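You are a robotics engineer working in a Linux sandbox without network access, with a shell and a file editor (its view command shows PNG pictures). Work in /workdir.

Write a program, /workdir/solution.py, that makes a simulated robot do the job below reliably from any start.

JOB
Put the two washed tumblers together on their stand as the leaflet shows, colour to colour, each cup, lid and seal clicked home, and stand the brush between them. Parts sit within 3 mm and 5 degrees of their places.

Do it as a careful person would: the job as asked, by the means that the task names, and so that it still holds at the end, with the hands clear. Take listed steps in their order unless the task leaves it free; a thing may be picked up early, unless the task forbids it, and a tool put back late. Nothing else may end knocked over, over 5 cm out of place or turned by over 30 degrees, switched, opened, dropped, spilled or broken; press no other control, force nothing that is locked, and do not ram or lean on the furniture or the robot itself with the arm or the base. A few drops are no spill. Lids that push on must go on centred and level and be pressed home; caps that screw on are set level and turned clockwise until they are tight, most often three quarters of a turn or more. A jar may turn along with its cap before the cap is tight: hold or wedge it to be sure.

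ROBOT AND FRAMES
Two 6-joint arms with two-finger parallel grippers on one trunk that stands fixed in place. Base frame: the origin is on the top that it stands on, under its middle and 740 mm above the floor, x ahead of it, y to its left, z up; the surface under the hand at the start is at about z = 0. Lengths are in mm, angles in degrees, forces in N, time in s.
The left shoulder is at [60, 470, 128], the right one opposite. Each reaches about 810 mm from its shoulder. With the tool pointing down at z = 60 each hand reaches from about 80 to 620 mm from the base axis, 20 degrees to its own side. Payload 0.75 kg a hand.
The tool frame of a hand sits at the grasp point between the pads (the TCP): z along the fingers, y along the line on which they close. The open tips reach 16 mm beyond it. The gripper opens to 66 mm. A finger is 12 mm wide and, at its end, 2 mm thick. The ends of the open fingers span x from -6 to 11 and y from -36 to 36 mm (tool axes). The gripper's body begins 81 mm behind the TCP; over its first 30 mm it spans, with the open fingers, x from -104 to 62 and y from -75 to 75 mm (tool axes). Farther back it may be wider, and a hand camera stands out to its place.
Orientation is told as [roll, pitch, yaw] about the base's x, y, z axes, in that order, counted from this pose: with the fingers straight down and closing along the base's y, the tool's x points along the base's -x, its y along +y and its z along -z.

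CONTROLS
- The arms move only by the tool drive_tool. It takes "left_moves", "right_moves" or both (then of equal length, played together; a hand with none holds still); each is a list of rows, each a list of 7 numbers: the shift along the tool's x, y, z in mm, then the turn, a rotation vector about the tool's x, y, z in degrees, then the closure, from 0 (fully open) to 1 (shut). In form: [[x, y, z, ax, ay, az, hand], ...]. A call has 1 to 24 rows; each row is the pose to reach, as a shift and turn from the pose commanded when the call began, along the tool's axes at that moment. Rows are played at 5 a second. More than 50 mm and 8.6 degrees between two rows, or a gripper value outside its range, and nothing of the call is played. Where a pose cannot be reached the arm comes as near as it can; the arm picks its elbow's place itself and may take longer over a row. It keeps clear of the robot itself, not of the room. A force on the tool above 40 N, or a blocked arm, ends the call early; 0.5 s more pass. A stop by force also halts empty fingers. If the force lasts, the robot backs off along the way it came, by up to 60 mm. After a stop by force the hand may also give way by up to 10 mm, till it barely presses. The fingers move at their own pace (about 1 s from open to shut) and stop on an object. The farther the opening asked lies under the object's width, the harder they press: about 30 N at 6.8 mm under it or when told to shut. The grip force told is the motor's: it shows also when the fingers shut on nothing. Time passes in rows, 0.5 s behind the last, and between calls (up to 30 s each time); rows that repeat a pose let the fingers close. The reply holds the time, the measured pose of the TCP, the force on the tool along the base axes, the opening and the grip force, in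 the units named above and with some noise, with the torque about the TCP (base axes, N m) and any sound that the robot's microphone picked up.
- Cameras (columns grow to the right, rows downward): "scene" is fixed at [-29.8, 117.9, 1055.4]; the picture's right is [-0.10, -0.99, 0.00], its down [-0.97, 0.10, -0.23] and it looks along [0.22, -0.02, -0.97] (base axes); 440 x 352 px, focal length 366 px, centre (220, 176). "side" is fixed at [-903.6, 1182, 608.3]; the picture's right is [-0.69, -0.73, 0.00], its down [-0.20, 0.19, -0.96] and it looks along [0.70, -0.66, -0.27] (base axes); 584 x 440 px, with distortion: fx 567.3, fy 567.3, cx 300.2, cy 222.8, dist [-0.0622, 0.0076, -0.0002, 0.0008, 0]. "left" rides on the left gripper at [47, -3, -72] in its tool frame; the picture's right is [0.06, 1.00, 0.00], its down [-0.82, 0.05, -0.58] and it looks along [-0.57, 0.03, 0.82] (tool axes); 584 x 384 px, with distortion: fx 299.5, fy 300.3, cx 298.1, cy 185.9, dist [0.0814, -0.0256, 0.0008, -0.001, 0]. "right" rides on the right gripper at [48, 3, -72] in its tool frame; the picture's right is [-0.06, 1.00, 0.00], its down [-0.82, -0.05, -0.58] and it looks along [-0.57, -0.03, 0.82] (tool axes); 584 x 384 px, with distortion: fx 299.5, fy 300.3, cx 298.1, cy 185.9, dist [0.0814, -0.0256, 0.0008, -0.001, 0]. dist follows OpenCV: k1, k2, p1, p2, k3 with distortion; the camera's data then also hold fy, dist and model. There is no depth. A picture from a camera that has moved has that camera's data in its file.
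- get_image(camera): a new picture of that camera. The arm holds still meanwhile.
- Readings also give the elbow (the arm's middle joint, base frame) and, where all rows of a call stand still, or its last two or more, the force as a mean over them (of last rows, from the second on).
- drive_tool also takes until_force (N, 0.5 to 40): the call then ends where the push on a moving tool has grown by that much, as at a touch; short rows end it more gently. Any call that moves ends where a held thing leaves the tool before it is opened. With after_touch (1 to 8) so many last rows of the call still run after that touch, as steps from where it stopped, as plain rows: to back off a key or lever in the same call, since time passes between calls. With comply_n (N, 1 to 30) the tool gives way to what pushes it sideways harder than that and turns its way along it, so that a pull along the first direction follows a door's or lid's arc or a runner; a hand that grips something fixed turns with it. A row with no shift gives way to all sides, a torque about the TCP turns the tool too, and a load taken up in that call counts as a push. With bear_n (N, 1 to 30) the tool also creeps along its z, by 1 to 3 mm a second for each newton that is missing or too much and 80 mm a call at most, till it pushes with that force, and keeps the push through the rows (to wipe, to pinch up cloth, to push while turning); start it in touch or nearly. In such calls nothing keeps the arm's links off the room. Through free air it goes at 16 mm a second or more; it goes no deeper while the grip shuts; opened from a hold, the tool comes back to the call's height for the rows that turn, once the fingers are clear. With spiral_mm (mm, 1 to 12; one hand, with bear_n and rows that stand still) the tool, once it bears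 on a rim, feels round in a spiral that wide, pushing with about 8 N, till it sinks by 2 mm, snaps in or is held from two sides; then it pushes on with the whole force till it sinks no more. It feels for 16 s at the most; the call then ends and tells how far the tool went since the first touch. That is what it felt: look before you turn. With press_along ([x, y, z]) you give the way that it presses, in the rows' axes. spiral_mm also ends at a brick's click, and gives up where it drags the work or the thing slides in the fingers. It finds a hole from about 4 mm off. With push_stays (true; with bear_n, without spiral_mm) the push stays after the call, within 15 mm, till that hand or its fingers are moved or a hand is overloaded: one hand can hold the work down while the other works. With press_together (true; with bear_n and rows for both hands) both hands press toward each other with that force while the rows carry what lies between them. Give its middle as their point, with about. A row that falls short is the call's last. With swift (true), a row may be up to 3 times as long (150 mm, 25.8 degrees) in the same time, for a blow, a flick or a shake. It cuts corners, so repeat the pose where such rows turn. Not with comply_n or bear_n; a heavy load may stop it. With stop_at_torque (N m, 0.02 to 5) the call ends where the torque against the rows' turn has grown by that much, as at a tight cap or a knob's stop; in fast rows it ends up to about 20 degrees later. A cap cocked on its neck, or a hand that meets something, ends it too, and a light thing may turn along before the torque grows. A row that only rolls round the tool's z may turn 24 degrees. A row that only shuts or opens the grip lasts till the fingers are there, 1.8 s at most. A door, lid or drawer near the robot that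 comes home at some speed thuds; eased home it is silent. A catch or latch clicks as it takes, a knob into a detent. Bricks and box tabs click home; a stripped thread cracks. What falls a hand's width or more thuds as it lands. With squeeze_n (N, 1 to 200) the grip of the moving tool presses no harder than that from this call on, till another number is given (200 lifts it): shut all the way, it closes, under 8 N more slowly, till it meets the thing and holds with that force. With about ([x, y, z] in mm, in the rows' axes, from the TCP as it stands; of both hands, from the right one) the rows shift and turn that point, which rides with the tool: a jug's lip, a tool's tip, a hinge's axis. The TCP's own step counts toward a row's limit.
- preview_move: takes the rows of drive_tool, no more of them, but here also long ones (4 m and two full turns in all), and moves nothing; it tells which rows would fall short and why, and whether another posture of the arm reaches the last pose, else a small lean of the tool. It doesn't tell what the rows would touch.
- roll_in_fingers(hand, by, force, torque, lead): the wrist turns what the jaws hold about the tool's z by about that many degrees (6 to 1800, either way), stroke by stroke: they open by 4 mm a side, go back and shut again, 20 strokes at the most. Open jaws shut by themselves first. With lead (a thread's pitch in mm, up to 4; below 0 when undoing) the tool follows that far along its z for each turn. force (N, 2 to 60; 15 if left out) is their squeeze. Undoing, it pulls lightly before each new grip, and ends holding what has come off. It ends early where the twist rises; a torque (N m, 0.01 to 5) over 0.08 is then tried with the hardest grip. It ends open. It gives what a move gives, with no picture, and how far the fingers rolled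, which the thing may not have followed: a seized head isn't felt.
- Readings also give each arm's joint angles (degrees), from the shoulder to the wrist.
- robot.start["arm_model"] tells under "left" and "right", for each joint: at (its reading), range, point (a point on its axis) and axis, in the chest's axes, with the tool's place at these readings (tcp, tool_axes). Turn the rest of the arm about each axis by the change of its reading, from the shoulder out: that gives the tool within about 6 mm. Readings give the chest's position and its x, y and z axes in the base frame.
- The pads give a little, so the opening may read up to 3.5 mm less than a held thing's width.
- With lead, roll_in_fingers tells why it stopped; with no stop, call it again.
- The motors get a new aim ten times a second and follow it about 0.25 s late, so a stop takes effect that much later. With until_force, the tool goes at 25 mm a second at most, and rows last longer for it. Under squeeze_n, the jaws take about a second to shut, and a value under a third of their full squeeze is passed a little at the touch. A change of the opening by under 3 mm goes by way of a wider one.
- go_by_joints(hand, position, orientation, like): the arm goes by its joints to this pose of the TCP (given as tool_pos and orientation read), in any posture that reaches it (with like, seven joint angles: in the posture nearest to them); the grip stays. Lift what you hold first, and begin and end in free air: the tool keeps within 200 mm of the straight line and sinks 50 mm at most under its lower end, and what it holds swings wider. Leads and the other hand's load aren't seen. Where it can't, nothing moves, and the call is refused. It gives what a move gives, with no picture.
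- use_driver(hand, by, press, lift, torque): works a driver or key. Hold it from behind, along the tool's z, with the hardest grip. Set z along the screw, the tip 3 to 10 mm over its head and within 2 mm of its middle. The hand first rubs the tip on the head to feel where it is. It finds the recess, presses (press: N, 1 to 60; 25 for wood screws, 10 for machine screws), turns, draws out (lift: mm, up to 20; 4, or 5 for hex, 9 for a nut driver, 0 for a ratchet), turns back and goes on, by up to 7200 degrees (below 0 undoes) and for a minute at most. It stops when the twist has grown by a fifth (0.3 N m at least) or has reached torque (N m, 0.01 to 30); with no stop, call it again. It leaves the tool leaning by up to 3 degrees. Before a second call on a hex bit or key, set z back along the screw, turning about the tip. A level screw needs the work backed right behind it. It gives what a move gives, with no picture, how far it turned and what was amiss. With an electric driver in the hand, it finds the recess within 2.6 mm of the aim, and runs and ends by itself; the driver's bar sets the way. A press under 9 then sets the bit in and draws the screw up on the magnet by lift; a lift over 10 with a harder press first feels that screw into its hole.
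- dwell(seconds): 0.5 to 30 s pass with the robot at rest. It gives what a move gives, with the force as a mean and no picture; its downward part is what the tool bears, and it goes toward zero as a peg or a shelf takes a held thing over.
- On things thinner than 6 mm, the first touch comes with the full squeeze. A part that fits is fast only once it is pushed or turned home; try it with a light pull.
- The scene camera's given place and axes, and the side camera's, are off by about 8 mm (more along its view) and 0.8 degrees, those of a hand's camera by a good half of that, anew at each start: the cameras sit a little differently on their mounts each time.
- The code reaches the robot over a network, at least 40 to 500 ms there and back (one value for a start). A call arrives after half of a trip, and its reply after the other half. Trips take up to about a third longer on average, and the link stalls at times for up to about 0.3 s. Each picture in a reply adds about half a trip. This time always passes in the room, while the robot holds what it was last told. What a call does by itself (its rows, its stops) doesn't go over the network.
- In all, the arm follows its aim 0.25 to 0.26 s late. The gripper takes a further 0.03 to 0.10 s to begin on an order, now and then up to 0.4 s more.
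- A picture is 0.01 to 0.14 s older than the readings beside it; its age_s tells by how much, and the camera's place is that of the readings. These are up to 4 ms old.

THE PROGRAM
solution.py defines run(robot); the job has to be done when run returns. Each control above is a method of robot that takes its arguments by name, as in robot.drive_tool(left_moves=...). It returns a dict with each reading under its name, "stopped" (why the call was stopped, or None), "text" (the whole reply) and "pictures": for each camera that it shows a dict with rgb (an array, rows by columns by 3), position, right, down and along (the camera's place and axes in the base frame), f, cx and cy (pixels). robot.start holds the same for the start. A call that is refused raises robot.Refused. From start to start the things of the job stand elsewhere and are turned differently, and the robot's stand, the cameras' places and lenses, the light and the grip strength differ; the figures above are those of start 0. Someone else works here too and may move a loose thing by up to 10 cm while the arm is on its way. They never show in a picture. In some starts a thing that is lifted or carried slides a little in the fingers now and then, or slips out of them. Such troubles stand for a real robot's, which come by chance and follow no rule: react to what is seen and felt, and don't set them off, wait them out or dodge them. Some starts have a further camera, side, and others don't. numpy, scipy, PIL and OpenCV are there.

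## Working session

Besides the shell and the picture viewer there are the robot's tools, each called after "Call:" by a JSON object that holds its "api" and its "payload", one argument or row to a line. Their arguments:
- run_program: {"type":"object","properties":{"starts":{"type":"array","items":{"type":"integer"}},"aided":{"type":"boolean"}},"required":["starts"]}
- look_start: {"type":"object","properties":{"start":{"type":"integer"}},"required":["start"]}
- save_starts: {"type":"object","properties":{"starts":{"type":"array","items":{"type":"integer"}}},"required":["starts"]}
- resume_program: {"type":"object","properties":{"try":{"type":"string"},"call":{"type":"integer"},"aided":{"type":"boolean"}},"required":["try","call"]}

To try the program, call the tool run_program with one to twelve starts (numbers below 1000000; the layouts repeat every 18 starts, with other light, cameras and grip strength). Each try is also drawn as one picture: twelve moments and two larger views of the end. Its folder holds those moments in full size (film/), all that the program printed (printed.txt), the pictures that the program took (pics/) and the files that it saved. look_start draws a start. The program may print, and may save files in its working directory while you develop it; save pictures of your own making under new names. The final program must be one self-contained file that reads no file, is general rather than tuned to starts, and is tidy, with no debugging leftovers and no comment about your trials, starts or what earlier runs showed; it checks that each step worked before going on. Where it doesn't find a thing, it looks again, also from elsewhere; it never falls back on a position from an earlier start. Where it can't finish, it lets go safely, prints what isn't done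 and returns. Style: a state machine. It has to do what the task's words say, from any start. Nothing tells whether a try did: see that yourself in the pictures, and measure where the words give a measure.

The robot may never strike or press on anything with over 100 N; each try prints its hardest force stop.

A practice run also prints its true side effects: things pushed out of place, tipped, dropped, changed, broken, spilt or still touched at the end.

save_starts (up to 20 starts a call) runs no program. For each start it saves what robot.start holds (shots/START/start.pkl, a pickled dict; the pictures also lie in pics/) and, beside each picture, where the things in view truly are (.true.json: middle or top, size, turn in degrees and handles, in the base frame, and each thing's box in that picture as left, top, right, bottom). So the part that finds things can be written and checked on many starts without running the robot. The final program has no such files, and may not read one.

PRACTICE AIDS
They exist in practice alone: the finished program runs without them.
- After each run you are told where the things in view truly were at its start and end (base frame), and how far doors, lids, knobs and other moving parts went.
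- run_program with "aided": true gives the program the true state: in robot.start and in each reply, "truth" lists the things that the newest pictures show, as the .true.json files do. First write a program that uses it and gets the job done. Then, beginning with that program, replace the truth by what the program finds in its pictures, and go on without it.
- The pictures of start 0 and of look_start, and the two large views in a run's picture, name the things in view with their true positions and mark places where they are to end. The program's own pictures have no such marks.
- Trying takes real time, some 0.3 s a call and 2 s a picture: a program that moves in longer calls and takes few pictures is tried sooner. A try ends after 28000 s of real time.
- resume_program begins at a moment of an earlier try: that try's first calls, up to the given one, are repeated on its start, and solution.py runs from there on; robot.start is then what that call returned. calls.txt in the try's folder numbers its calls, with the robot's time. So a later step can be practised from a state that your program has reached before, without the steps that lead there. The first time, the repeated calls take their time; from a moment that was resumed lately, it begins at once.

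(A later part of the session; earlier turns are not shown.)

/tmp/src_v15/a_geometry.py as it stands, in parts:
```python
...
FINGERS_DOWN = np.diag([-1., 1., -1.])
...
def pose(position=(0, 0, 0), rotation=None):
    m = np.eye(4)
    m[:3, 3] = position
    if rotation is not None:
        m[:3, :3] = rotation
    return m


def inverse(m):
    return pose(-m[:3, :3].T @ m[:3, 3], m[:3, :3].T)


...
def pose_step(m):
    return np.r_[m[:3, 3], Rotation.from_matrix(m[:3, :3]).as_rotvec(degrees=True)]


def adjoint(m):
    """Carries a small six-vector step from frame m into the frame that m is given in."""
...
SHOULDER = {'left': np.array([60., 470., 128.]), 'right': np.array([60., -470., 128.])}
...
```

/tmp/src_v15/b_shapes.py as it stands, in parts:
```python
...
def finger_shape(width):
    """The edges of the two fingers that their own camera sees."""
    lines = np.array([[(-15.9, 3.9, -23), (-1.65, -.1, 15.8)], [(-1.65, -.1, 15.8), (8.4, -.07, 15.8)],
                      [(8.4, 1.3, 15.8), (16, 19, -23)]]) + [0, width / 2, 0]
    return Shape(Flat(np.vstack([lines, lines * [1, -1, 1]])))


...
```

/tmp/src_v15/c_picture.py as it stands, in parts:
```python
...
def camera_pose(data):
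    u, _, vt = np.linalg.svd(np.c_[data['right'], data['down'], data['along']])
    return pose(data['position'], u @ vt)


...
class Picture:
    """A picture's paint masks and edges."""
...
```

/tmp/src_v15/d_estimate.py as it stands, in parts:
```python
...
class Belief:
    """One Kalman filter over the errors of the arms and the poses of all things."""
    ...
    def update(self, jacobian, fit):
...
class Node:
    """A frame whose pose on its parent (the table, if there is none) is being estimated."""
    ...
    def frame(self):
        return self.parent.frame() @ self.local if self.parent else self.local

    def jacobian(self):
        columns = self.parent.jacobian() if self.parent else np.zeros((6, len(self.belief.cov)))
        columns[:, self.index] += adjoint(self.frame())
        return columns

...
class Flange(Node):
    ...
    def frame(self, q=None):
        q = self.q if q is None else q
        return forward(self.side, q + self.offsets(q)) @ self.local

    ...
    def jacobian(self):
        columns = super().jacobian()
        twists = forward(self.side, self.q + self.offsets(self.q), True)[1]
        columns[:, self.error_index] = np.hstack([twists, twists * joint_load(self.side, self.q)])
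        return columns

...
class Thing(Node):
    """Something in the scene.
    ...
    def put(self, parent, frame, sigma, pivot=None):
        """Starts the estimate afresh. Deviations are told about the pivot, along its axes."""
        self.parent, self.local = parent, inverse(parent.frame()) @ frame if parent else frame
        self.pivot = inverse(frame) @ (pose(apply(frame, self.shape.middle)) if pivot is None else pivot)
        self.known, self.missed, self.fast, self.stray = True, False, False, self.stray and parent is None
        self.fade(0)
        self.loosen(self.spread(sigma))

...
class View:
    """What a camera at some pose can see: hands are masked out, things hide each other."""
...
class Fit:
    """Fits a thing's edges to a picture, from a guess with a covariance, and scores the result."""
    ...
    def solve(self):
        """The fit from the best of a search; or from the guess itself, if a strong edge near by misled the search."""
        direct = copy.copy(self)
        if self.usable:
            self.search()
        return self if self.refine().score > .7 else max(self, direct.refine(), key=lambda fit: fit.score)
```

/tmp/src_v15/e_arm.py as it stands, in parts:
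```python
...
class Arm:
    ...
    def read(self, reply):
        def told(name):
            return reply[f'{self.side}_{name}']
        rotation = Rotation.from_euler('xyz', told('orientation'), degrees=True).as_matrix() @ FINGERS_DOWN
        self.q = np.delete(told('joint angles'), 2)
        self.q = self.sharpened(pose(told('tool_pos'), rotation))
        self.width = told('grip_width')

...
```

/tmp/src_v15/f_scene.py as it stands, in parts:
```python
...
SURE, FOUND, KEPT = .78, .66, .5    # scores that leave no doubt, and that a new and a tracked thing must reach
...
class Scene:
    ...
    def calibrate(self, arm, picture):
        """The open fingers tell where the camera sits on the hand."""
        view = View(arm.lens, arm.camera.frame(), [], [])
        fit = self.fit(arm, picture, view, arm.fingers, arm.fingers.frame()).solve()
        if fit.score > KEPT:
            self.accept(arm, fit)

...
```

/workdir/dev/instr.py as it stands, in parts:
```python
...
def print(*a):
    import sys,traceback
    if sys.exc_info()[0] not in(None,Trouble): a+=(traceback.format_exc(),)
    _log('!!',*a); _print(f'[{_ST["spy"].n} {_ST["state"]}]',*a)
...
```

```bash
cd /workdir; cat src/f_scene.py | sed -n 1,330p
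```

```text
# ------------------------------------------------------------------- scene

RODS = ('straw', 'brush')
ROD_HEIGHT = 15.                    # about how high a rod lies, on its rest or beside it
SURE, FOUND, KEPT = .78, .66, .5    # scores that leave no doubt, and that a new and a tracked thing must reach


def clusters(points, radius, most):
    """Middles of the densest groups of table points."""
    middles = []
    while len(points) > 5 and len(middles) < most:
        near = np.linalg.norm(points[:, None] - points, axis=2) < radius
        group = near[near.sum(1).argmax()]
        middles.append(points[group].mean(0))
        points = points[np.linalg.norm(points - middles[-1], axis=1) > radius]
    return middles


def streaks(points, most):
    """Both ends of the longest thin streaks among table points."""
    found = []
    while len(points) > 15 and len(found) < most:
        angles = np.radians(np.arange(0, 180, 2))
        across = points[:, :2] @ [-np.sin(angles), np.cos(angles)]
        gap = np.abs(across[::len(points) // 40 + 1, None] - across)
        near = (gap < 5) & (np.linalg.norm(points[::len(points) // 40 + 1, None] - points, axis=2) < 180)[..., None]
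        merit = near.sum(1) - ((gap > 8) & (gap < 16)).sum(1)
        seed, angle = np.unravel_index(merit.argmax(), merit.shape)
        line = np.flatnonzero(near[seed, :, angle])
        along = points[line, :2] @ [np.cos(angles[angle]), np.sin(angles[angle])]
        run = max(np.split(line[np.argsort(along)], np.flatnonzero(np.diff(np.sort(along)) > 25) + 1), key=len)
        streak, points = points[run], np.delete(points, run, 0)
        direction = np.linalg.svd(streak - streak.mean(0), full_matrices=False)[2][0]
        ends = np.percentile((streak - streak.mean(0)) @ direction, [1, 99])
        if np.ptp(ends) > 45:
            found.append(streak.mean(0) + ends[:, None] * direction)
    return found


class Leaflet:
    """The leaflet stands facing the robot like a tent; it is lighter than what lies before and beside it."""
    BACK, HALF, HEIGHT = 96., 210., 265.
    PLACES = np.mgrid[280:680:6, -280:281:12, :1].reshape(3, -1).T
    YAWS = range(-12, 13, 3)

    def __init__(self):
        self.merit, self.frame = np.zeros((len(self.YAWS), len(self.PLACES))), None

    def weigh(self, picture, view):
        foot = [[(4, y, 12), (-12, y, 0)] for y in range(-195, 196, 30)]
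        sides = [[(z * self.BACK / self.HEIGHT, side * (self.HALF - inset), z) for inset in (10, -14)]
                 for side in (1, -1) for z in (25, 60, 95)]
        maps = np.array([np.log(cv2.GaussianBlur(picture.light, (0, 0), 1)), view.mask == 0])
        for merit, yaw in zip(self.merit, self.YAWS):
            pairs = np.array(foot + sides) @ turn(2, yaw).T + self.PLACES[:, None, None]
            pixels = picture.lens.project(apply(inverse(view.camera), pairs))
            light, shown = (picture.lens.lookup(maps, layer, pixels) for layer in (0, 1))
            merit += (np.clip(light[..., 0] - light[..., 1] - .1, -.3, .3) * shown.min(2)).sum(1)
        if self.merit.max() > 1.5:
            yaw, place = np.nonzero(self.merit > .95 * self.merit.max())
            self.frame = pose(self.PLACES[place].mean(0), turn(2, np.array(self.YAWS)[yaw].mean()))

    def face(self, foot=(-12, 0)):
        corners = np.array([(foot[0], self.HALF + 12, foot[1]), (self.BACK, self.HALF + 12, self.HEIGHT)])
        return apply(self.frame, np.vstack([corners, corners * [1, -1, 1]]))

    def distance(self, points):
        x, y, z = apply(inverse(self.frame), points).T
        before = (z * self.BACK - x * self.HEIGHT) / np.hypot(self.BACK, self.HEIGHT)
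        return np.max([before - 5, np.abs(y) - self.HALF - 12, z - self.HEIGHT], 0)


@dataclass
class Shot:
    """A hand's picture, both arms' readings at that moment, and the things confirmed in it so far."""
    arm: Arm
    data: dict
    readings: dict
    seen: set


class Scene:
    """Finds the things in the hands' pictures and keeps track of them."""

    def __init__(self, link):
        self.link, self.belief = link, Belief()
        self.arms = link.arms = {side: Arm(link, side, self.belief) for side in SHOULDER}
        self.stand = Thing(self.belief, 'stand', '', stand_shape())
        self.leaflet, self.rest = Leaflet(), []
        self.parts = {(kind, colour): Thing(self.belief, kind, colour, part_shape(kind, colour))
                      for kind in ('boot', 'cup', 'lid', 'seal', 'straw', 'brush')
                      for colour in (('',) if kind == 'brush' else COLOURS)}
        self.things = [self.stand, *self.parts.values()]

    def present(self):
        return [thing for thing in self.things if not thing.lost()]

    def other(self, arm):
        return self.arms['left' if arm.side == 'right' else 'right']

    def view(self, arm, frame=None, other_frame=None, without=None):
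        """The view of the arm's camera as of the last shot studied, or with the hands at the given frames."""
        other = self.other(arm)
        if frame is None:
            frame, other_frame = arm.frame(arm.flange.q), other.frame(other.flange.q)
        return View(arm.lens, arm.camera_at(frame), arm.blocks(frame)[:4] + other.blocks(other_frame),
                    [thing for thing in self.present() if thing is not without])

    def shoot(self, arm, data=None):
        data = data or self.link.call('get_image', camera=arm.side)['pictures'][arm.side]
        other = self.other(arm)
        return Shot(arm, data, {arm: arm.sharpened(camera_pose(data) @ inverse(arm.mount)), other: other.q}, set())

    def recall(self, shot):
        for arm, q in shot.readings.items():
            arm.flange.moved_to(q)
        return Picture(shot.data)

    def look(self, arm):
        """Takes a picture and updates all from it. Returns the fits of the things that it confirms."""
        return self.study(self.shoot(arm), self.things)

    def study(self, shot, wanted, least=KEPT):
        """Tracks the known things that the shot has not yet confirmed, and searches it for the wanted ones."""
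        arm, picture = shot.arm, self.recall(shot)
        if arm.width > arm.OPEN - .3 and arm.fingers not in shot.seen:
            self.calibrate(arm, picture)
        eye, fits = arm.camera.frame()[:3, 3], {}
        for thing in sorted((t for t in self.things if t.known and not (t.stray and t.missed) and t not in shot.seen),
                            key=lambda t: (t is not self.stand, np.linalg.norm(t.middle() - eye))):
            fits[thing] = self.track(arm, picture, thing, least)
        for group in ([self.stand], self.parts.values()):
            sought = [thing for thing in group if thing in wanted and thing.lost() and not thing.stray]
            fits.update(self.discover(arm, picture, sought, least))
        fits = {thing: fit for thing, fit in fits.items() if fit}
        shot.seen.update([arm.fingers], fits)
        return fits

    def find_leaflet(self, shots):
        self.leaflet = Leaflet()
        for shot in shots:
            self.leaflet.weigh(self.recall(shot), self.view(shot.arm))

    def survey(self, shots):
        """Studies shots of a scene at rest, the surest things first, since these settle the arms' errors."""
        for wanted, least in (([self.stand], SURE), (self.things, SURE), (self.things, KEPT)):
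            self.find_leaflet(shots)
            for shot in shots:
                self.study(shot, wanted, least)
        for thing in self.things:
            thing.missed &= sum(thing in shot.seen for shot in shots) < 2
        self.rest = self.rest_bars(*(self.parts['straw', colour] for colour in COLOURS))

    @staticmethod
    def rest_bars(one, other):
        """Points along the two bars of the rest, across which the straws lie side by side."""
        apart = other.middle() - one.middle()
        if one.lost() or other.lost() or np.linalg.norm(apart) > 110:
            return []
        return [one.middle() + apart * share + one.frame()[:3, 2] * end
                for share in np.linspace(-.2, 1.2, 12) for end in (-40, 40)]

    def fit(self, arm, picture, view, thing, frame, extra=0.):
        jacobian = self.jacobian(arm, thing, frame)
        return Fit(picture, view, thing, frame, jacobian @ self.belief.cov @ jacobian.T + extra)

    @staticmethod
    def jacobian(arm, thing, frame):
        """How the thing steps before the camera with each of the estimated errors."""
        return adjoint(inverse(frame)) @ (thing.jacobian() - arm.camera.jacobian())

    def accept(self, arm, fit):
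        self.belief.update(self.jacobian(arm, fit.thing, fit.frame), fit)

    def calibrate(self, arm, picture):
        """The open fingers tell where the camera sits on the hand."""
        view = View(arm.lens, arm.camera.frame(), [], [])
        fit = self.fit(arm, picture, view, arm.fingers, arm.fingers.frame()).solve()
        if fit.score > KEPT:
            self.accept(arm, fit)

    def track(self, arm, picture, thing, least):
        view = self.view(arm)
        fit = self.fit(arm, picture, view, thing, thing.frame())
        size = fit.scale * min(thing.shape.radius, 30)
        if not fit.usable or fit.shown < .2 or size < 2.2:
            return None
        fit = fit.solve()
        if fit.score < .7 and not thing.fast:
            shaken = thing.spread(self.freedom(thing))
            second = max((self.fit(arm, picture, view, thing, frame, shaken).solve() for frame in self.swings(thing)),
                         key=lambda fit: fit.score * (fit.shown > .35))
            if second.score > max(fit.score + .15, FOUND) and second.shown > .35:
                if np.linalg.norm(second.pixels(second.points) - fit.pixels(second.points), axis=1).mean() > 1.8:
                    thing.loosen(shaken)
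                    thing.local = thing.local @ inverse(thing.frame()) @ second.frame
                    fit = second
                else:
                    fit.score = second.score
        if KEPT < fit.score < SURE and self.mistaken(arm, picture, fit):
            thing.known = False
        elif fit.score > least:
            self.accept(arm, fit)
            thing.missed = False
            return fit
        elif fit.shown > .5 and fit.scale > .75 and (fit.score < .3 or fit.paint < .4):
            thing.missed = True
        return None

    def mistaken(self, arm, picture, fit):
        """Whether what was taken for a part on the table looks more like another part of its colour."""
        thing = fit.thing
        if not thing.loose() or thing.stray or thing.kind in RODS or fit.shown < .5:
            return False
        view, at = self.view(arm, without=thing), apply(fit.result(), thing.shape.middle)
        rivals = [self.parts[kind, thing.colour] for kind in ('boot', 'cup', 'lid', 'seal') if kind != thing.kind]
        fits = (self.guess(arm, picture, view, rival, self.resting(rival, at, 0, 0), .6).solve() for rival in rivals)
        return any(other.score > fit.score + .12 and other.shown > .5 for other in fits)

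    @staticmethod
    def room_to_be(thing, shift, twist, propped=False):
        """Deviations of a thing on the table, or propped on something. A rod may lie on its rest or beside it."""
        lift, tilt = (10, 9) if propped else (6, 2) if thing.kind in RODS else (.3, .1)
        return np.array([shift, shift, lift, tilt, tilt, max(twist, tilt)])

    def lose(self, thing):
        """The thing is gone from where it was last, and may have fallen."""
        for arm in self.arms.values():
            arm.flange.moved_to(arm.q)
        thing.put(None, self.resting(thing, thing.middle(), 0, RESTS[thing.kind][0]), self.room_to_be(thing, 10, 5))
        thing.missed = thing.stray = True

    def freedom(self, thing):
        """How far a thing may have shifted unnoticed."""
        if thing.parent is None:
            return self.room_to_be(thing, 8, 5)
        return (4, 1, 4, 3, 8, 3) if thing.held() else (4, 4, 1.5, 2, 2, 0)

    @staticmethod
    def swings(thing):
        """Poses to seek a thing from: one in the fingers may have swung between the pads."""
        return [thing.frame() @ thing.pivot @ pose(rotation=turn(1, angle)) @ inverse(thing.pivot)
                for angle in ((0, -14, 14, -28, 28) if thing.held() else (0,))]

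    def discover(self, arm, picture, wanted, least):
        """Searches the picture for things whose place is not known."""
        found = {}
        candidates = [fit for thing in wanted for fit in self.candidates(arm, picture, thing)]
        for fit in sorted(candidates, key=lambda fit: -fit.score):
            thing, good = fit.thing, fit.score > max(least, FOUND)
            if good and thing not in found and self.complete(fit) and self.room_for(thing, fit.result()):
                thing.put(None, self.levelled(fit), self.room_to_be(thing, 25, 8))
                found[thing] = self.track(arm, picture, thing, KEPT)
                thing.missed = not found[thing]
        return found

    def explained(self, arm, wanted):
        """The pixels in which a thing is not to be sought. A stray may lie on things of another colour."""
        view, alike = self.view(arm, without=wanted), set('t' if wanted.colour == 'teal' else 'op')
        for thing, frame in view.placed:
            for piece in thing.shape.pieces:
                if not wanted.stray or isinstance(piece, Turned) and set(piece.paints) & alike:
                    arm.lens.cover(view.mask, apply(inverse(view.camera) @ frame, piece.hull), 3)
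        if self.leaflet.frame is not None:
            face = self.leaflet.face((9, 25)) if wanted.stray else self.leaflet.face()
            arm.lens.cover(view.mask, apply(inverse(view.camera), face), 3)
        return view.mask

    def candidates(self, arm, picture, thing, perches=()):
        """The best fits of a thing where its paint is unexplained; of a stray also propped, and on the perches."""
        view, explained, found = self.view(arm, without=thing), self.explained(arm, thing), []
        for propped in (False, True)[:1 + thing.stray]:
            fits = [self.guess(arm, picture, view, thing, frame, 1., propped)
                    for frame in self.guesses(picture, view, thing, explained, propped, list(perches) * propped)]
            fits = sorted((fit for fit in fits if fit.usable and fit.shown > .3), key=lambda fit: -fit.search(.3))
            for fit in fits[:3 + 3 * thing.stray + 4 * propped]:
                again = self.guess(arm, picture, view, thing, fit.refine().result(), .3 + .2 * propped, propped).solve()
                found.append(max(fit, again, key=lambda fit: fit.score))
        return sorted(found, key=lambda fit: -fit.score)

    def guess(self, arm, picture, view, thing, frame, freedom, propped=False):
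        """A fit that starts from a rough place."""
        cov = self.camera_doubt(arm, frame) + self.leeway(thing, frame, propped) * freedom ** 2
        return Fit(picture, view, thing, frame, cov, propped)

    def camera_doubt(self, arm, frame):
        """The covariance of the step that the camera's errors seem to give a thing with this pose."""
        camera = adjoint(inverse(frame)) @ arm.camera.jacobian()
        return camera @ self.belief.cov @ camera.T

    def leeway(self, thing, frame, propped):
        """The covariance of the step from a rough pose."""
        free = adjoint(inverse(frame) @ pose(apply(frame, thing.shape.middle))) * self.room_to_be(thing, 12, 6, propped)
        return free @ free.T

    def complete(self, fit):
        """Whether enough of a new thing shows to tell what and where it is: its paints, and of a rod an end."""
        if fit.thing is self.stand:
            return fit.shown > .5 and fit.paints_seen == 3
        if fit.thing.kind in RODS:
            return fit.shown > .4 and max(fit.ends(), default=0) > .5
        return fit.shown > .6 and fit.paints_seen == 1

    def room_for(self, thing, frame):
        middle = apply(frame, thing.shape.middle)
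        if thing is self.stand:
            return True
        if not self.stand.lost() and (np.abs(apply(inverse(self.stand.frame()), middle)[:2]) < BOARD).all():
            return False
        return all(np.linalg.norm((other.middle() - middle)[:2]) > 20 for other in self.present() if other is not thing)

    @staticmethod
    def resting(thing, at, yaw, tilt):
        """The pose of a thing that rests on the table with its middle over a point."""
        rotation, middle = turn(2, yaw) @ turn(1, tilt), thing.shape.middle
        height = ROD_HEIGHT if thing.kind in RODS else -((thing.shape.hull - middle) @ rotation[2]).min()
        return pose(np.r_[at[:2], middle[2] if tilt == 0 else height] - rotation @ middle, rotation)

    def levelled(self, fit):
        """The resting pose that looks most like the fit from its camera."""
        thing, frame, eye = fit.thing, fit.result(), fit.view.camera[:3, 3]
        tilt = min(RESTS[thing.kind], key=lambda tilt: abs(tilt - angle_between(frame[:3, 2], UP)))
        yaw = bearing(frame[:3, 2 if tilt % 180 else 0])
        sight = apply(frame, thing.shape.middle) - eye
        height = apply(self.resting(thing, eye, yaw, tilt), thing.shape.middle)[2]
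        return self.resting(thing, eye + sight * (height - eye[2]) / sight[2], yaw, tilt)

    def guesses(self, picture, view, thing, explained, propped, perches):
```

```bash
cd /workdir; cat src/d_estimate.py
```

```text
# -------------------------------------------------------------- estimation

class Belief:
    """One Kalman filter over the errors of the arms and the poses of all things."""

    def __init__(self):
        self.nodes, self.cov = [], np.zeros((0, 0))

    def add(self, node, sigma):
        first = len(self.cov)
        self.cov = np.pad(self.cov, (0, len(sigma)))
        index = np.arange(first, len(self.cov))
        self.cov[index, index] = np.square(sigma)
        if node not in self.nodes:
            self.nodes.append(node)
        return index

    def update(self, jacobian, fit):
        cross = self.cov @ jacobian.T
        gain = cross @ np.linalg.inv(np.eye(6) + fit.information @ (jacobian @ cross + fit.noise))
        self.cov -= gain @ fit.information @ cross.T
        self.cov = (self.cov + self.cov.T) / 2
        for node in self.nodes:
            node.correct(gain @ fit.evidence)


class Node:
    """A frame whose pose on its parent (the table, if there is none) is being estimated."""

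    def __init__(self, belief, parent=None, local=np.eye(4), sigma=(0,) * 6):
        self.belief, self.parent, self.local = belief, parent, local
        self.index = belief.add(self, sigma)

    def frame(self):
        return self.parent.frame() @ self.local if self.parent else self.local

    def jacobian(self):
        columns = self.parent.jacobian() if self.parent else np.zeros((6, len(self.belief.cov)))
        columns[:, self.index] += adjoint(self.frame())
        return columns

    def correct(self, change):
        self.local = self.local @ step_pose(change[self.index])

    def doubt(self, sigma, about):
        """Covariance of the node's own step, for deviations told in the frame about."""
        spread = adjoint(inverse(self.frame()) @ about) * np.array(sigma)
        return spread @ spread.T

    def loosen(self, cov):
        self.belief.cov[np.ix_(self.index, self.index)] += cov

    def fade(self, share):
        self.belief.cov[self.index] *= share
        self.belief.cov[:, self.index] *= share


class Flange(Node):
    """The true tool frame: the joint readings plus their offsets and flex, and a small wandering rest."""
    WANDER = np.array([.5, .5, .4, .1, .1, .1])

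    def __init__(self, belief, side, q):
        super().__init__(belief, sigma=self.WANDER)
        self.side, self.q, self.error = side, q, np.zeros(12)
        self.error_index = belief.add(self, [1.5, 1.5, 1.5, 2, 2, 2.5, 0, .7, .7, .7, .7, 0])

    def offsets(self, q):
        return self.error[:6] + self.error[6:] * joint_load(self.side, q)

    def frame(self, q=None):
        q = self.q if q is None else q
        return forward(self.side, q + self.offsets(q)) @ self.local

    def readings_for(self, frame):
        q = backward(self.side, frame @ inverse(self.local))
        return None if q is None else q - self.offsets(q)

    def jacobian(self):
        columns = super().jacobian()
        twists = forward(self.side, self.q + self.offsets(self.q), True)[1]
        columns[:, self.error_index] = np.hstack([twists, twists * joint_load(self.side, self.q)])
        return columns

    def correct(self, change):
        super().correct(change)
        self.error = self.error + change[self.error_index]

    def moved_to(self, q):
        share = np.exp(-np.linalg.norm(q - self.q) / 15)
        self.q, self.local = q, step_pose(pose_step(self.local) * share)
        self.fade(share)
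        self.loosen(np.diag((1 - share ** 2) * self.WANDER ** 2))
        drifting = self.error_index[:6]
        self.belief.cov[drifting, drifting] += (1 - share) * .02 ** 2


class Thing(Node):
    """Something in the scene.

    It is known once found, missed when not where it was, fast when it cannot shift on its parent,
    and stray when it has fallen and may lie anyhow.
    """

    def __init__(self, belief, kind, colour, shape):
        super().__init__(belief)
        self.kind, self.colour, self.shape = kind, colour, shape
        self.name = f'{colour} {kind}'.strip()
        self.known = self.missed = self.fast = self.stray = False
        self.pivot = pose(shape.middle)

    def put(self, parent, frame, sigma, pivot=None):
        """Starts the estimate afresh. Deviations are told about the pivot, along its axes."""
        self.parent, self.local = parent, inverse(parent.frame()) @ frame if parent else frame
        self.pivot = inverse(frame) @ (pose(apply(frame, self.shape.middle)) if pivot is None else pivot)
        self.known, self.missed, self.fast, self.stray = True, False, False, self.stray and parent is None
        self.fade(0)
        self.loosen(self.spread(sigma))

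    def spread(self, sigma):
        return self.doubt(sigma, self.frame() @ self.pivot)

    def unsure_lean(self):
        """The direction in which an upright thing's lean is least known, as long as that deviation."""
        values, axes = np.linalg.eigh(self.belief.cov[np.ix_(self.index[3:5], self.index[3:5])])
        return np.sqrt(abs(values[1])) * np.cross(self.frame()[:3, :2] @ axes[:, 1], UP)

    def lost(self):
        return not self.known or self.missed and self.parent is None

    def middle(self):
        return apply(self.frame(), self.shape.middle)

    def loose(self):
        return self.parent is None and self.kind != 'stand'

    def held(self):
        return self.parent is not None and self.parent.kind == 'fingers'

    def rests_on(self, other):
        return self.parent is other or isinstance(self.parent, Thing) and self.parent.rests_on(other)


class View:
    """What a camera at some pose can see: hands are masked out, things hide each other."""

    def __init__(self, lens, camera, blocks, things):
        self.lens, self.camera = lens, camera
        self.mask = np.zeros(lens.size[::-1], np.uint8)
        for block in blocks:
            lens.cover(self.mask, apply(inverse(camera), block), 4)
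        cv2.rectangle(self.mask, (0, 0), tuple(int(n) - 1 for n in lens.size), 1, 6)
        self.placed = [(thing, thing.frame()) for thing in things]

    def open_to_view(self, thing, frame, points):
        """Which points of the thing are in the picture and unhidden, and which are not hidden by itself."""
        eye = self.camera[:3, 3]
        seen = apply(inverse(self.camera) @ frame, points)
        local_eye = apply(inverse(frame), eye)
        free = ~np.any([piece.hides(points, local_eye) for piece in thing.shape.pieces], 0)
        shown = free & (seen[:, 2] > 20) & (self.lens.lookup(self.mask[None], 0, self.lens.project(seen)) == 0)
        for other, at in self.placed:
            if other is not thing and shown.any():
                middle = apply(at, other.shape.middle) - eye
                sight = unit(apply(frame, points) - eye)
                near = shown & (np.linalg.norm(np.cross(sight, middle), axis=1) < other.shape.reach)
                if near.any():
                    there, its_eye = apply(inverse(at) @ frame, points[near]), apply(inverse(at), eye)
                    shown[near] = ~np.any([piece.hides(there, its_eye) for piece in other.shape.pieces], 0)
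        return shown, free

    def edges(self, thing, frame):
        """The thing's edge points that show, their tangents and outward directions, and their share of its outline."""
        points, tangents, outward = thing.shape.edges(apply(inverse(frame), self.camera[:3, 3]))
        shown, free = self.open_to_view(thing, frame, points + .4 * outward)
        return points[shown], tangents[shown], outward[shown], shown.sum() / max(free.sum(), 1)

    def patches(self, thing, frame):
        points, paints, areas = thing.shape.patches(apply(inverse(frame), self.camera[:3, 3]))
        shown = self.open_to_view(thing, frame, points)[0] if len(points) else []
        return points[shown], paints[shown], areas[shown]


class Fit:
    """Fits a thing's edges to a picture, from a guess with a covariance, and scores the result."""

    def __init__(self, picture, view, thing, frame, cov, propped=False):
        self.picture, self.view, self.thing, self.frame = picture, view, thing, frame
        self.step, self.information, self.evidence = np.zeros(6), np.zeros((6, 6)), np.zeros(6)
        self.relative = inverse(view.camera) @ frame
        self.scale = picture.lens.focal[0] / max(apply(self.relative, thing.shape.middle)[2], 50)
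        error = adjoint(pose(thing.shape.middle)) * np.repeat([.15 + .35 / self.scale, .15], 3)
        if thing.kind in RODS and thing.parent is not None and not thing.held():
            sight = unit(inverse(self.relative)[:3, 3] * [1, 1, 0])     # a rod's lean along it hardly shows
            error = np.c_[error, np.r_[4 * sight, 0, 0, 0], np.r_[0, 0, 0, 4 * np.cross(UP, sight)]]
        self.noise = error @ error.T            # what a picture is off by, however well it is fitted
        self.cov = cov + self.noise
        self.edge = self.paint = self.score = 0.
        self.paints_seen, self.propped = 0, propped
        self.sample()

    def result(self):
        return self.frame @ step_pose(self.step)

    def sample(self):
        self.points, self.tangents, self.outward, self.shown = self.view.edges(self.thing, self.result())
        self.usable = len(self.points) >= 12

    def pixels(self, points):
        return self.picture.lens.project(apply(self.relative @ step_pose(self.step), points))

    def outline(self):
        pixels = self.pixels(self.points)
        return pixels, unit(self.pixels(self.points + .5 * self.tangents) - pixels)[:, ::-1] * [1, -1]

    def jacobian(self, points, directions):
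        """How far the points move along picture directions, per step of the thing."""
        relative = self.relative @ step_pose(self.step)
        seen = apply(relative, points)
        pull = np.c_[directions, -(directions * seen[:, :2]).sum(1) / seen[:, 2]]
        pull = (pull * self.picture.lens.focal[0] / seen[:, 2:]) @ relative[:3, :3]
        return np.c_[pull, np.radians(np.cross(points, pull))]

    def search(self, effort=1.):
        """Tries poses drawn from the covariance, ever closer round the best; returns that one's merit."""
        picture, lookup = self.picture, self.picture.lens.lookup
        few = slice(None, None, len(self.points) // 60 + 1)
        pixels, normals = (x[few] for x in self.outline())
        layers = np.round(np.arctan2(normals[:, 1], normals[:, 0]) / np.pi * picture.DIRECTIONS).astype(int)
        patches, paints, areas = self.view.patches(self.thing, self.result())
        some = slice(None, None, len(patches) // 30 + 1)
        points = np.vstack([self.points[few], patches[some]])
        values, vectors = np.linalg.eigh(self.cov)
        root = vectors * np.sqrt(np.maximum(values, 0))
        motion = self.jacobian(np.repeat(points, 2, 0), np.tile(np.eye(2), (len(points), 1))) @ root
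        _, sizes, modes = np.linalg.svd(motion / np.sqrt(len(points)), full_matrices=False)
        if sizes[0] < 1.2:
            return 1.
        motion, start = (motion @ modes.T).T.astype(np.float32), self.pixels(points).astype(np.float32)
        count = int(np.clip(effort * 20 * np.prod(1 + sizes / 2.5), 150, 6000 * effort))
        random, best = np.random.default_rng(0), np.zeros((1, 6))
        for level, spread in ((1, 1.4), (1, np.minimum(3.5 / sizes, .7)), (0, np.minimum(2 / sizes, .5)),
                              (0, np.minimum(1 / sizes, .3))):
            tries = np.vstack([best, best[np.arange(count) % len(best)] + random.normal(size=(count, 6)) * spread])
            moved = start + (tries.astype(np.float32) @ motion).reshape(len(tries), -1, 2)
            merit = lookup(picture.edges[level], layers % picture.DIRECTIONS, moved[:, :len(pixels)]).mean(1)
            if len(patches):
                share = lookup(picture.paints, paints[some], moved[:, len(pixels):]) @ areas[some] / areas[some].sum()
                merit = merit * (.1 + share)
            merit = merit * np.exp(-.015 * (tries ** 2).sum(1))
            best, count = tries[np.argsort(-merit)[:count // 60 + 2]], max(count // 2, 150)
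        self.step = self.step + root @ modes.T @ best[0]
        self.sample()
        return merit.max()

    def refine(self):
        """Draws the outline onto the nearest edges.

        Shading makes a thing look thicker or thinner, so its girth at either end is fitted along with its pose.
        """
        blur, swell = np.hypot(.2, .12 * self.scale), np.zeros(2)
        for reach in (7, 5, 4, 3, 2, 2, 1.5):
            if reach in (4, 1.5):
                self.sample()
            if not self.usable:
                return self
            pixels, normals = self.outline()
            along = np.clip(self.points[:, 2:] / self.thing.shape.height, 0, 1)
            girth = np.sign(((self.pixels(self.points + .3 * self.outward) - pixels) * normals).sum(1, keepdims=True))
            girth = girth * np.c_[along, 1 - along] * blur * self.thing.shape.girth_doubt
            bias = np.clip(girth @ swell, -3 * blur, 3 * blur)
            offsets, found = self.picture.nearest_edges(pixels + normals * bias[:, None], normals, reach)
            jacobian = self.jacobian(self.points, normals)
            weights = found / (1 + (offsets / (blur + .15 * reach)) ** 2) ** 2 / blur ** 2 * 20 / (len(pixels) + 20)
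            to_swell = np.linalg.solve(np.eye(2) + girth.T * weights @ girth, girth.T * weights)
            weighted = jacobian.T * weights - jacobian.T * weights @ girth @ to_swell
            wanted = offsets + bias + jacobian @ self.step
            self.information, self.evidence = weighted @ jacobian, weighted @ wanted
            self.step = self.cov @ np.linalg.solve(np.eye(6) + self.information @ self.cov, self.evidence)
            swell = to_swell @ (wanted - jacobian @ self.step)
        self.edge = np.mean(found & (np.abs(offsets) < .55 + 1.2 * blur))
        points, paints, areas = self.view.patches(self.thing, self.result())
        match = self.picture.lens.lookup(self.picture.paints, paints, self.pixels(points))
        self.paint = match @ areas / areas.sum() if len(points) > 3 else 1.
        self.paints_seen = np.sum(np.bincount(paints, match) > 2.5)
        clearest = max if self.thing.kind == 'brush' else min       # either end of the bristles will do
        astray = self.thing.parent is None and clearest(self.ends(), default=1) < .2
        self.score = 0. if astray else self.edge * min(1., self.paint / .75)
        return self

    def ends(self):
        """For each end of a rod that shows, how clearly the paint stops there."""
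        eye = inverse(self.relative @ step_pose(self.step))[:3, 3]
        for paint, height, way in self.thing.shape.ends:
            points = np.outer(height + way * np.array([-13, -10, -7, 6, 9, 12]), UP)
            if self.view.open_to_view(self.thing, self.result(), points + 9 * unit(eye - points))[0].all():
                share = self.picture.lens.lookup(self.picture.paints, PAINTS.index(paint), self.pixels(points))
                yield share[:3].mean() - share[3:].mean()

    def solve(self):
        """The fit from the best of a search; or from the guess itself, if a strong edge near by misled the search."""
        direct = copy.copy(self)
        if self.usable:
            self.search()
        return self if self.refine().score > .7 else max(self, direct.refine(), key=lambda fit: fit.score)
```

```bash
cd /workdir
cat dev/survey.py | head -70; cat dev/load.py | head -50; cat src/c_picture.py | sed -n 1,115p
```

```text
"""offline replay of the survey; usage: survey.py RUN..."""
exec(open('/workdir/dev/load.py').read())
def shots(run,ns=range(1,11)):
    out=[]
    for n in ns:
        job,(side,data,a,k,truth)=snap(run,n)
        out.append((side,data,{s:(arm.q,arm.width) for s,arm in job.scene.arms.items()},truth))
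    return out
class FakeLink:
    def __init__(s,start): s.robot=Fake(start); s.arms={}
def fresh(run):
    start=pickle.load(open(f'/workdir/runs/{run}/log.pkl','rb'))[0][3]   # any reading
    job,_=snap(run,1); old=job.scene
    start=dict(start)
    start['pictures']={side:data for side,data,_,_ in shots(run,(1,2))}
    for side,arm in old.arms.items():
        tool=forward(side,arm.q)
        start[side+'_joint angles']=np.insert(arm.q,2,0); start[side+'_tool_pos']=tool[:3,3]; start[side+'_grip_width']=66.
        start[side+'_orientation']=Rotation.from_matrix(tool[:3,:3]@FINGERS_DOWN).as_euler('xyz',degrees=True)
    return Scene(FakeLink(start))
def short(t): return t.colour[:1]+t.kind[:3]
def report(sc,truth):
    """errors after taking out the common planar motion"""
    known=[t for t in sc.things if not t.lost() and TRUTH[t.name] in truth]
    A=np.array([t.middle() for t in known]); B=np.array([truth[TRUTH[t.name]]['centre'] for t in known],float)
    w=np.ones(len(A))
    for _ in range(8):
        a0,b0=w@A/w.sum(),w@B/w.sum(); H=((A-a0)[:,:2].T*w)@(B-b0)[:,:2]; ang=np.degrees(np.arctan2(H[0,1]-H[1,0],H[0,0]+H[1,1]))
        E=(A-a0)@turn(2,ang).T+b0-B; e=np.hypot(*E[:,:2].T); w=1/(1+(e/4)**2)
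    yaw=(bearing(sc.stand.frame()[:3,0])+ang-truth['tumbler stand']['yaw']+180)%360-180 if not sc.stand.lost() else np.nan
    leaf=None if sc.leaflet.frame is None or 'leaflet' not in truth else np.round(apply(sc.leaflet.frame,[96,0,133])-truth['leaflet']['centre'])[:2].astype(int).tolist()
    return f"gauge {np.round(a0-b0)[:2]} {ang:+.1f} standyaw {yaw:+.1f} rms {np.sqrt(np.mean(np.minimum(e,10)**2)):.1f} bad {[(short(t),int(x)) for t,x in zip(known,e) if x>7]} lost {[short(t) for t in sc.things if t.lost()]} leaf {leaf}"
def replay_survey(run,verbose=False,upto=10):
    sc=fresh(run); truth={}; t0=time.process_time(); S=[]
    for n,(side,data,state,tr) in enumerate(shots(run,range(1,upto+1)),1):
        for s,(q,w) in state.items(): sc.arms[s].q,sc.arms[s].width=q,w
        truth.update(tr); S.append(sc.shoot(sc.arms[side],data))
    study=sc.study
    def f(shot,*a):
        had=(); fits=study(shot,*a)
        if verbose: print([s is shot for s in S].index(True)+1,shot.arm.side,' '.join(f'{short(t)}:{f.score*100:.0f}/{f.shown*100:.0f}'+str(np.round(t.middle()-truth[TRUTH[t.name]]['centre']).astype(int).tolist()[:2] if TRUTH[t.name] in truth else '').replace(' ','') for t,f in fits.items() if t not in had),[short(t) for t in sc.things if t.known and t.missed])
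        return fits
    sc.study=f; sc.survey(S)
    print(run,report(sc,truth),'views',''.join(str(sum(t in s.seen for s in S)) for t in sc.things),f'{time.process_time()-t0:.0f}s',flush=True)
    return sc,truth
if __name__=='__main__':
    for run in sys.argv[1:]: replay_survey(run.split('/')[-1],len(sys.argv)==2)
"""exec the src files in one namespace, plus debugging helpers"""
import glob,pickle,json,sys,time,os
for _f in sorted(glob.glob('/workdir/src/*.py')): exec(compile(open(_f).read(),_f,'exec'))
np.set_printoptions(precision=2,suppress=True,linewidth=170)
TRUTH={'stand':'tumbler stand','leaflet':'leaflet','brush':'straw brush'}
for c in COLOURS:
    for k,n in dict(boot='silicone boot',cup='tumbler',lid='tumbler lid',seal='straw seal',straw='straw').items(): TRUTH[f'{c} {k}']=f'{c} {n}'
class Fake:
    def __init__(s,start): s.start=start
def overlay(scene,arm,data,fits,scale=1,label=''):
    im=cv2.resize(data['rgb'][::-1,::-1,::-1],None,fx=scale,fy=scale,interpolation=cv2.INTER_CUBIC).copy(); view=scene.view(arm); W=arm.lens.size-1
    cs,_=cv2.findContours(view.mask[::-1,::-1].copy(),cv2.RETR_LIST,cv2.CHAIN_APPROX_SIMPLE); cv2.drawContours(im,[(c*scale).astype(np.int32) for c in cs],-1,(90,90,0),1)
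    for t in scene.things:
        if not t.known: continue
        pts,_,_,sh=view.edges(t,t.frame())
        if not len(pts): continue
        u=(W-arm.lens.project(apply(inverse(view.camera)@t.frame(),pts))+.5)*scale-.5; f=fits.get(t); col=(255,0,255) if f else (0,0,255) if t.missed else (0,255,255)
        for p in u: cv2.circle(im,tuple(np.round(p*16).astype(int).tolist()),8,col,-1,cv2.LINE_AA,4)
        cv2.putText(im,t.kind[:3]+(f' {f.edge*100:.0f}/{f.paint*100:.0f}/{f.shown*100:.0f}' if f else ''),tuple(np.clip(u.min(0)-[0,3],[0,10],None).astype(int).tolist()),0,.38,(0,255,0),1,cv2.LINE_AA)
    if scene.leaflet.frame is not None:
        f=apply(inverse(view.camera),scene.leaflet.face()[[0,1,3,2]])
        for a,b in zip(f,np.roll(f,1,0)):
            P=np.linspace(a,b,40); P=P[P[:,2]>30]
            for p in (W-arm.lens.project(P))*scale: cv2.circle(im,tuple(np.clip(p,-99,9999).astype(int).tolist()),1,(255,255,0),-1)
    cv2.putText(im,label,(4,im.shape[0]-5),0,.45,(0,255,255),1,cv2.LINE_AA)
    return im
def sheet(ims,cols,out='/tmp/m.png'):
    ims=ims+[ims[0]*0]*(-len(ims)%cols); cv2.imwrite(out,np.vstack([np.hstack(ims[i:i+cols]) for i in range(0,len(ims),cols)]))
def errors(scene,truth):
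    out={}
    for t in scene.things:
        if t.known and TRUTH[t.name] in truth:
            c=truth[TRUTH[t.name]]['centre']; m=apply(t.frame(),[96,0,133]) if t.kind=='leaflet' else t.middle()
            out[t.name+('?' if t.missed else '')]=np.round(m-c,1).tolist()
    if scene.leaflet.frame is not None and 'leaflet' in truth: out['leaflet']=np.round(apply(scene.leaflet.frame,[96,0,133])-truth['leaflet']['centre']).tolist()
    return out
def verbose():
    old=Fit.refine
    def f(s):
        old(s); print('     fit',s.thing.name,np.round(apply(s.result(),s.thing.shape.middle)),'yaw',round(bearing(s.result()[:3,2 if s.thing.kind in RODS else 0])),'e/p/shown %.2f %.2f %.2f'%(s.edge,s.paint,s.shown),'step',s.step); return s
    Fit.refine=f
if os.environ.get('V'): verbose()
import zlib,io
class _U(pickle.Unpickler):
    def persistent_load(s,p): return globals()[p[1]] if p[0]=='cls' else None
def snap(run,n):
    """job, (side,data,args,kwargs,truth)"""
    name=f'look_{n:03d}.pkz' if isinstance(n,int) else n
    return _U(io.BytesIO(zlib.decompress(open(f'/workdir/runs/{run}/{name}','rb').read()))).load()
def reshape(job):


# ---------------------------------------------------------------- pictures

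def camera_pose(data):
    u, _, vt = np.linalg.svd(np.c_[data['right'], data['down'], data['along']])
    return pose(data['position'], u @ vt)


class Lens:
    def __init__(self, data):
        self.size = np.array(data['rgb'].shape[1::-1])
        self.focal = np.array([data['f'], data.get('fy', data['f'])])
        self.centre = np.array([data['cx'], data['cy']])
        self.dist = np.array(data.get('dist', np.zeros(5)), float)

    def project(self, points):
        xy = points[..., :2] / np.maximum(points[..., 2:], 1)
        x, y = xy[..., 0], xy[..., 1]
        k1, k2, p1, p2, k3 = self.dist
        r2 = np.minimum(x * x + y * y, 2.5)
        skew = np.stack([2 * p1 * x * y + p2 * (r2 + 2 * x * x), 2 * p2 * x * y + p1 * (r2 + 2 * y * y)], -1)
        bent = xy * (1 + r2 * (k1 + r2 * (k2 + r2 * k3)))[..., None] + skew * (r2 < 2.5)[..., None]
        return bent * self.focal + self.centre

    def rays(self, pixels):
        flat = cv2.undistortPoints(((pixels - self.centre) / self.focal).reshape(-1, 1, 2), np.eye(3), self.dist)
        return np.c_[flat[:, 0], np.ones(len(flat))]

    def cover(self, mask, points, grow):
        """Fills the outline of camera-frame points into the mask, grown by some pixels."""
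        points = points[points[:, 2] > 8]
        if len(points) > 2:
            hull = cv2.convexHull(np.clip(self.project(points), -5000, 5000).round().astype(np.int32))
            cv2.fillConvexPoly(mask, hull, 1)
            cv2.polylines(mask, [hull], True, 1, 2 * grow)

    def lookup(self, maps, layers, pixels):
        """Values of stacked maps at the pixels; the maps' border stands for all that lies outside."""
        at = np.clip(pixels + .5, 0, self.size - 1).astype(int)
        return maps[layers, at[..., 1], at[..., 0]]


class Picture:
    """A picture's paint masks and edges."""
    DIRECTIONS, GAMMA = 8, 1.6
    OPPONENT = np.array([[20 / 3] * 3, [30, -30, 0], [0, 30, -30]], np.float32).T

    def __init__(self, data):
        self.lens = Lens(data)
        smooth = cv2.GaussianBlur(data['rgb'].astype(np.float32), (0, 0), .7) + 4
        chroma = -np.diff(np.log(smooth), axis=2)
        light = smooth.mean(2)
        usable = (light > 25) & (light < 235)
        grey = np.zeros(2)
        for spread in (.4, .15, .08):
            plain = usable & (np.linalg.norm(chroma - grey, axis=2) < spread)
            grey = np.median(chroma[plain], axis=0) if plain.any() else grey
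        red, yellow = np.moveaxis(chroma - grey, 2, 0)
        self.light = light
        standing_out = light / cv2.blur(light, (41, 41))
        ridge = light / cv2.morphologyEx(light, cv2.MORPH_OPEN, np.ones((41, 41), np.uint8))
        neutral = (.35 - np.hypot(red, yellow)) / .1
        washed_out = (smooth.max(2) > 252) & (smooth.min(2) < 235)
        red = red * (1 + 1.5 * washed_out)
        orange = np.minimum((red - .17) / .12, (yellow - .04) / .1)
        paints = np.array([(-red - .1) / .12, np.minimum(orange, (red - .3 * yellow - .14) / .12),
                           np.minimum(orange, (red - .5 * yellow - .02) / .06),
                           np.minimum((red + yellow - .2) / .2, (.55 - red) / .1), neutral,
                           np.minimum(np.minimum(standing_out - 1.05, ridge - 1.2) / .15, neutral),
                           np.minimum((.97 - standing_out) / .12, neutral)])
        # overlit orange looks yellow, and glare may hide any colour
        paints[1:3] = np.maximum(paints[1:3], (smooth[..., 0] > 252) * (yellow - .08) / .1)
        paints[:3] = np.maximum(paints[:3], .58 * (smooth.min(2) > 235))
        self.paints = self.framed(np.clip(paints, 0, 1))
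        balance = np.exp([-grey[0], 0, grey[1]]).astype(np.float32)
        self.linear = cv2.GaussianBlur(((data['rgb'] + np.float32(4)) * balance) ** self.GAMMA, (0, 0), .7)
        opponent = np.sqrt(smooth * balance) @ self.OPPONENT
        dx, dy = (cv2.Sobel(opponent, cv2.CV_32F, *order, scale=1 / 8) for order in ((1, 0), (0, 1)))
        total = (dx * dx + dy * dy).sum(2) + 1e-6
        self.grain = max(float(np.sqrt(np.median(total))), .8)
        strength = np.sqrt(np.clip((np.sqrt(total) / self.grain - 2) / 6, 0, 1))
        layers = []
        for a in np.arange(self.DIRECTIONS) * np.pi / self.DIRECTIONS:
            share = ((dx * np.float32(np.cos(a)) + dy * np.float32(np.sin(a))) ** 2).sum(2) / total
            layers.append(strength * np.clip(share * 5 - 3.7, 0, 1))
        self.edges = [self.framed(np.array([cv2.GaussianBlur(layer, (0, 0), blur) for layer in layers]))
                      for blur in (1., 3.)]

    @staticmethod
    def framed(maps):
        maps[:, [0, -1]] = maps[:, :, [0, -1]] = 0
        return maps

    def nearest_edges(self, pixels, normals, reach):
        """For each pixel the offset along its normal to the likeliest edge, and whether there is one.

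        The edge is sought in nearly linear light, where blur does not shift it.
        """
        offsets = np.arange(-reach - 1, reach + 1.01, .5)
        line = pixels[:, None] + normals[:, None] * offsets[:, None]
        values = 0
        for aside in (-1, 0, 1):
            at = (line + aside * (normals[:, None, ::-1] * [1, -1])).astype(np.float32)
            values = values + cv2.remap(self.linear, at, None, cv2.INTER_LINEAR, borderMode=cv2.BORDER_REPLICATE) / 3
        power = .5 / self.GAMMA
        values = power * values * values.mean(1, keepdims=True) ** (power - 1) @ self.OPPONENT
        slope = np.linalg.norm(values[:, 2:] - values[:, :-2], axis=2) / self.grain
        before, here, after = slope[:, :-2], slope[:, 1:-1], slope[:, 2:]
        offsets = offsets[2:-2]
        merit = ((here >= after) & (here > before) & (here > 2.5)) * np.minimum(here, 15)
        merit = merit * np.exp(-1.4 * (offsets / reach) ** 2)
        best = np.arange(len(pixels)), merit.argmax(1)
        fine = .25 * (before[best] - after[best]) / np.minimum(before[best] - 2 * here[best] + after[best], -1e-6)
        return offsets[best[1]] + fine, merit[best] > 0
```

```bash
cd /workdir; cat > dev/calib.py <<'EOF'
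"""finger calibration on the start pictures of all recorded starts: current method against a wide multi-start one"""
exec(open('/workdir/dev/load.py').read())
from PIL import Image
def nominal(side):
    d=pickle.load(open(sorted(glob.glob('/workdir/shots/*/start.pkl'))[0],'rb'))
    R=Rotation.from_euler('xyz',d[side+'_orientation'],degrees=True).as_matrix()@FINGERS_DOWN
    return inverse(pose(d[side+'_tool_pos'],R))@camera_pose(d['pictures'][side])
MOUNT={s:nominal(s) for s in SHOULDER}
def load(path):
    d=json.load(open(path[:-3]+'json')); d['rgb']=np.array(Image.open(path).convert('RGB')); return d
def rig(side,sigma=(3.2,3.2,5.5,.5,.5,.5),shift=0):
    b=Belief(); cam=Node(b,None,MOUNT[side]@pose([0,0,shift]),sigma)
    f=Thing(b,'fingers','',finger_shape(66.)); f.put(None,np.eye(4),(.8,.3,.8,.3,.3,.3),np.eye(4)); f.parent=Node(b)
    return b,cam,f
def once(b,cam,f,pic,accept=True):
    J=adjoint(inverse(f.frame()))@(f.jacobian()-cam.jacobian())
    fit=Fit(pic,View(pic.lens,cam.frame(),[],[]),f,f.frame(),J@b.cov@J.T).solve()
    if fit.score>KEPT and accept: b.update(J,fit)
    return fit.score
def off(side,cam): return pose_step(inverse(MOUNT[side])@cam.frame())
if __name__=='__main__':
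    seen={}; rows=[]
    for r in sorted(glob.glob('/workdir/runs/0*_start*')):
        n=int(r.split('start')[1])
        if os.path.exists(r+'/pics/000_left.png'): seen[n]=r
    for n,r in sorted(seen.items()):
        for side in SHOULDER:
            pic=Picture(load(f'{r}/pics/000_{side}.png'))
            b,cam,f=rig(side); s0=once(b,cam,f,pic); o0=off(side,cam)
            best=None
            for sh in (-20,-10,0,10,20,30):
                b,cam,f=rig(side,(6,6,5.5,.5,.5,.5),sh); s=once(b,cam,f,pic)
                if best is None or s>best[0]: best=(s,off(side,cam))
            rows.append((n,side,s0,o0,*best))
            if s0<.7 or np.linalg.norm(o0[:3]-best[1][:3])>2.5: print(n,side,f'{s0:.2f}',o0[:3],f'{best[0]:.2f}',best[1][:3],flush=True)
    pickle.dump(rows,open('/tmp/calib.pkl','wb'))
    O=np.array([r[5] for r in rows]); print(len(O),'mean',O.mean(0),'sd',O.std(0),'min',O.min(0),'max',O.max(0))
    print(np.sort(O[:,2])[[*range(8),*range(-12,0)]])
    print('scores',np.percentile([r[4] for r in rows],[0,1,5,50]))
EOF
ls shots | head -3; OMP_NUM_THREADS=1 timeout 560 python3 dev/calib.py
```

```text
0
1
10
122 left 0.83 [ 1.32 -1.53 -0.99] 0.94 [  5.66   1.33 -11.34]
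129 right 0.13 [0. 0. 0.] 0.96 [ 3.59  6.03 14.43]
215 right 0.56 [0.23 4.21 8.45] 0.95 [0.63 4.4  8.64]
226 right 0.57 [-0.7   5.58  5.05] 0.90 [ 2.47  3.28 16.26]
243 right 0.56 [1.38 5.98 8.39] 0.95 [1.76 6.28 8.61]
257 left 0.79 [-2.32  0.12  7.27] 0.98 [-0.51 -1.69 12.84]
302 left 0.14 [0. 0. 0.] 0.99 [ 4.45  1.6  18.68]
302 right 0.16 [0. 0. 0.] 1.00 [-2.05  5.03 14.15]
311 left 0.85 [-0.06  1.69 -0.94] 0.99 [ -4.06   4.58 -10.8 ]
388 mean [ 0.06  0.37 -0.35 -0.09  0.02 -0.04] sd [2.93 2.72 5.77 0.16 0.19 0.18] min [ -9.84  -6.68 -11.81  -0.51  -0.43  -0.57] max [10.07  6.44 18.68  0.46  0.5   0.49]
[-11.81 -11.79 -11.77 -11.52 -11.52 -11.48 -11.37 -11.34  10.91  11.48  11.92  12.15  12.32  12.84  12.91  14.13  14.15  14.43  16.26  18.68]
scores [0.87 0.9  0.94 0.98]
```

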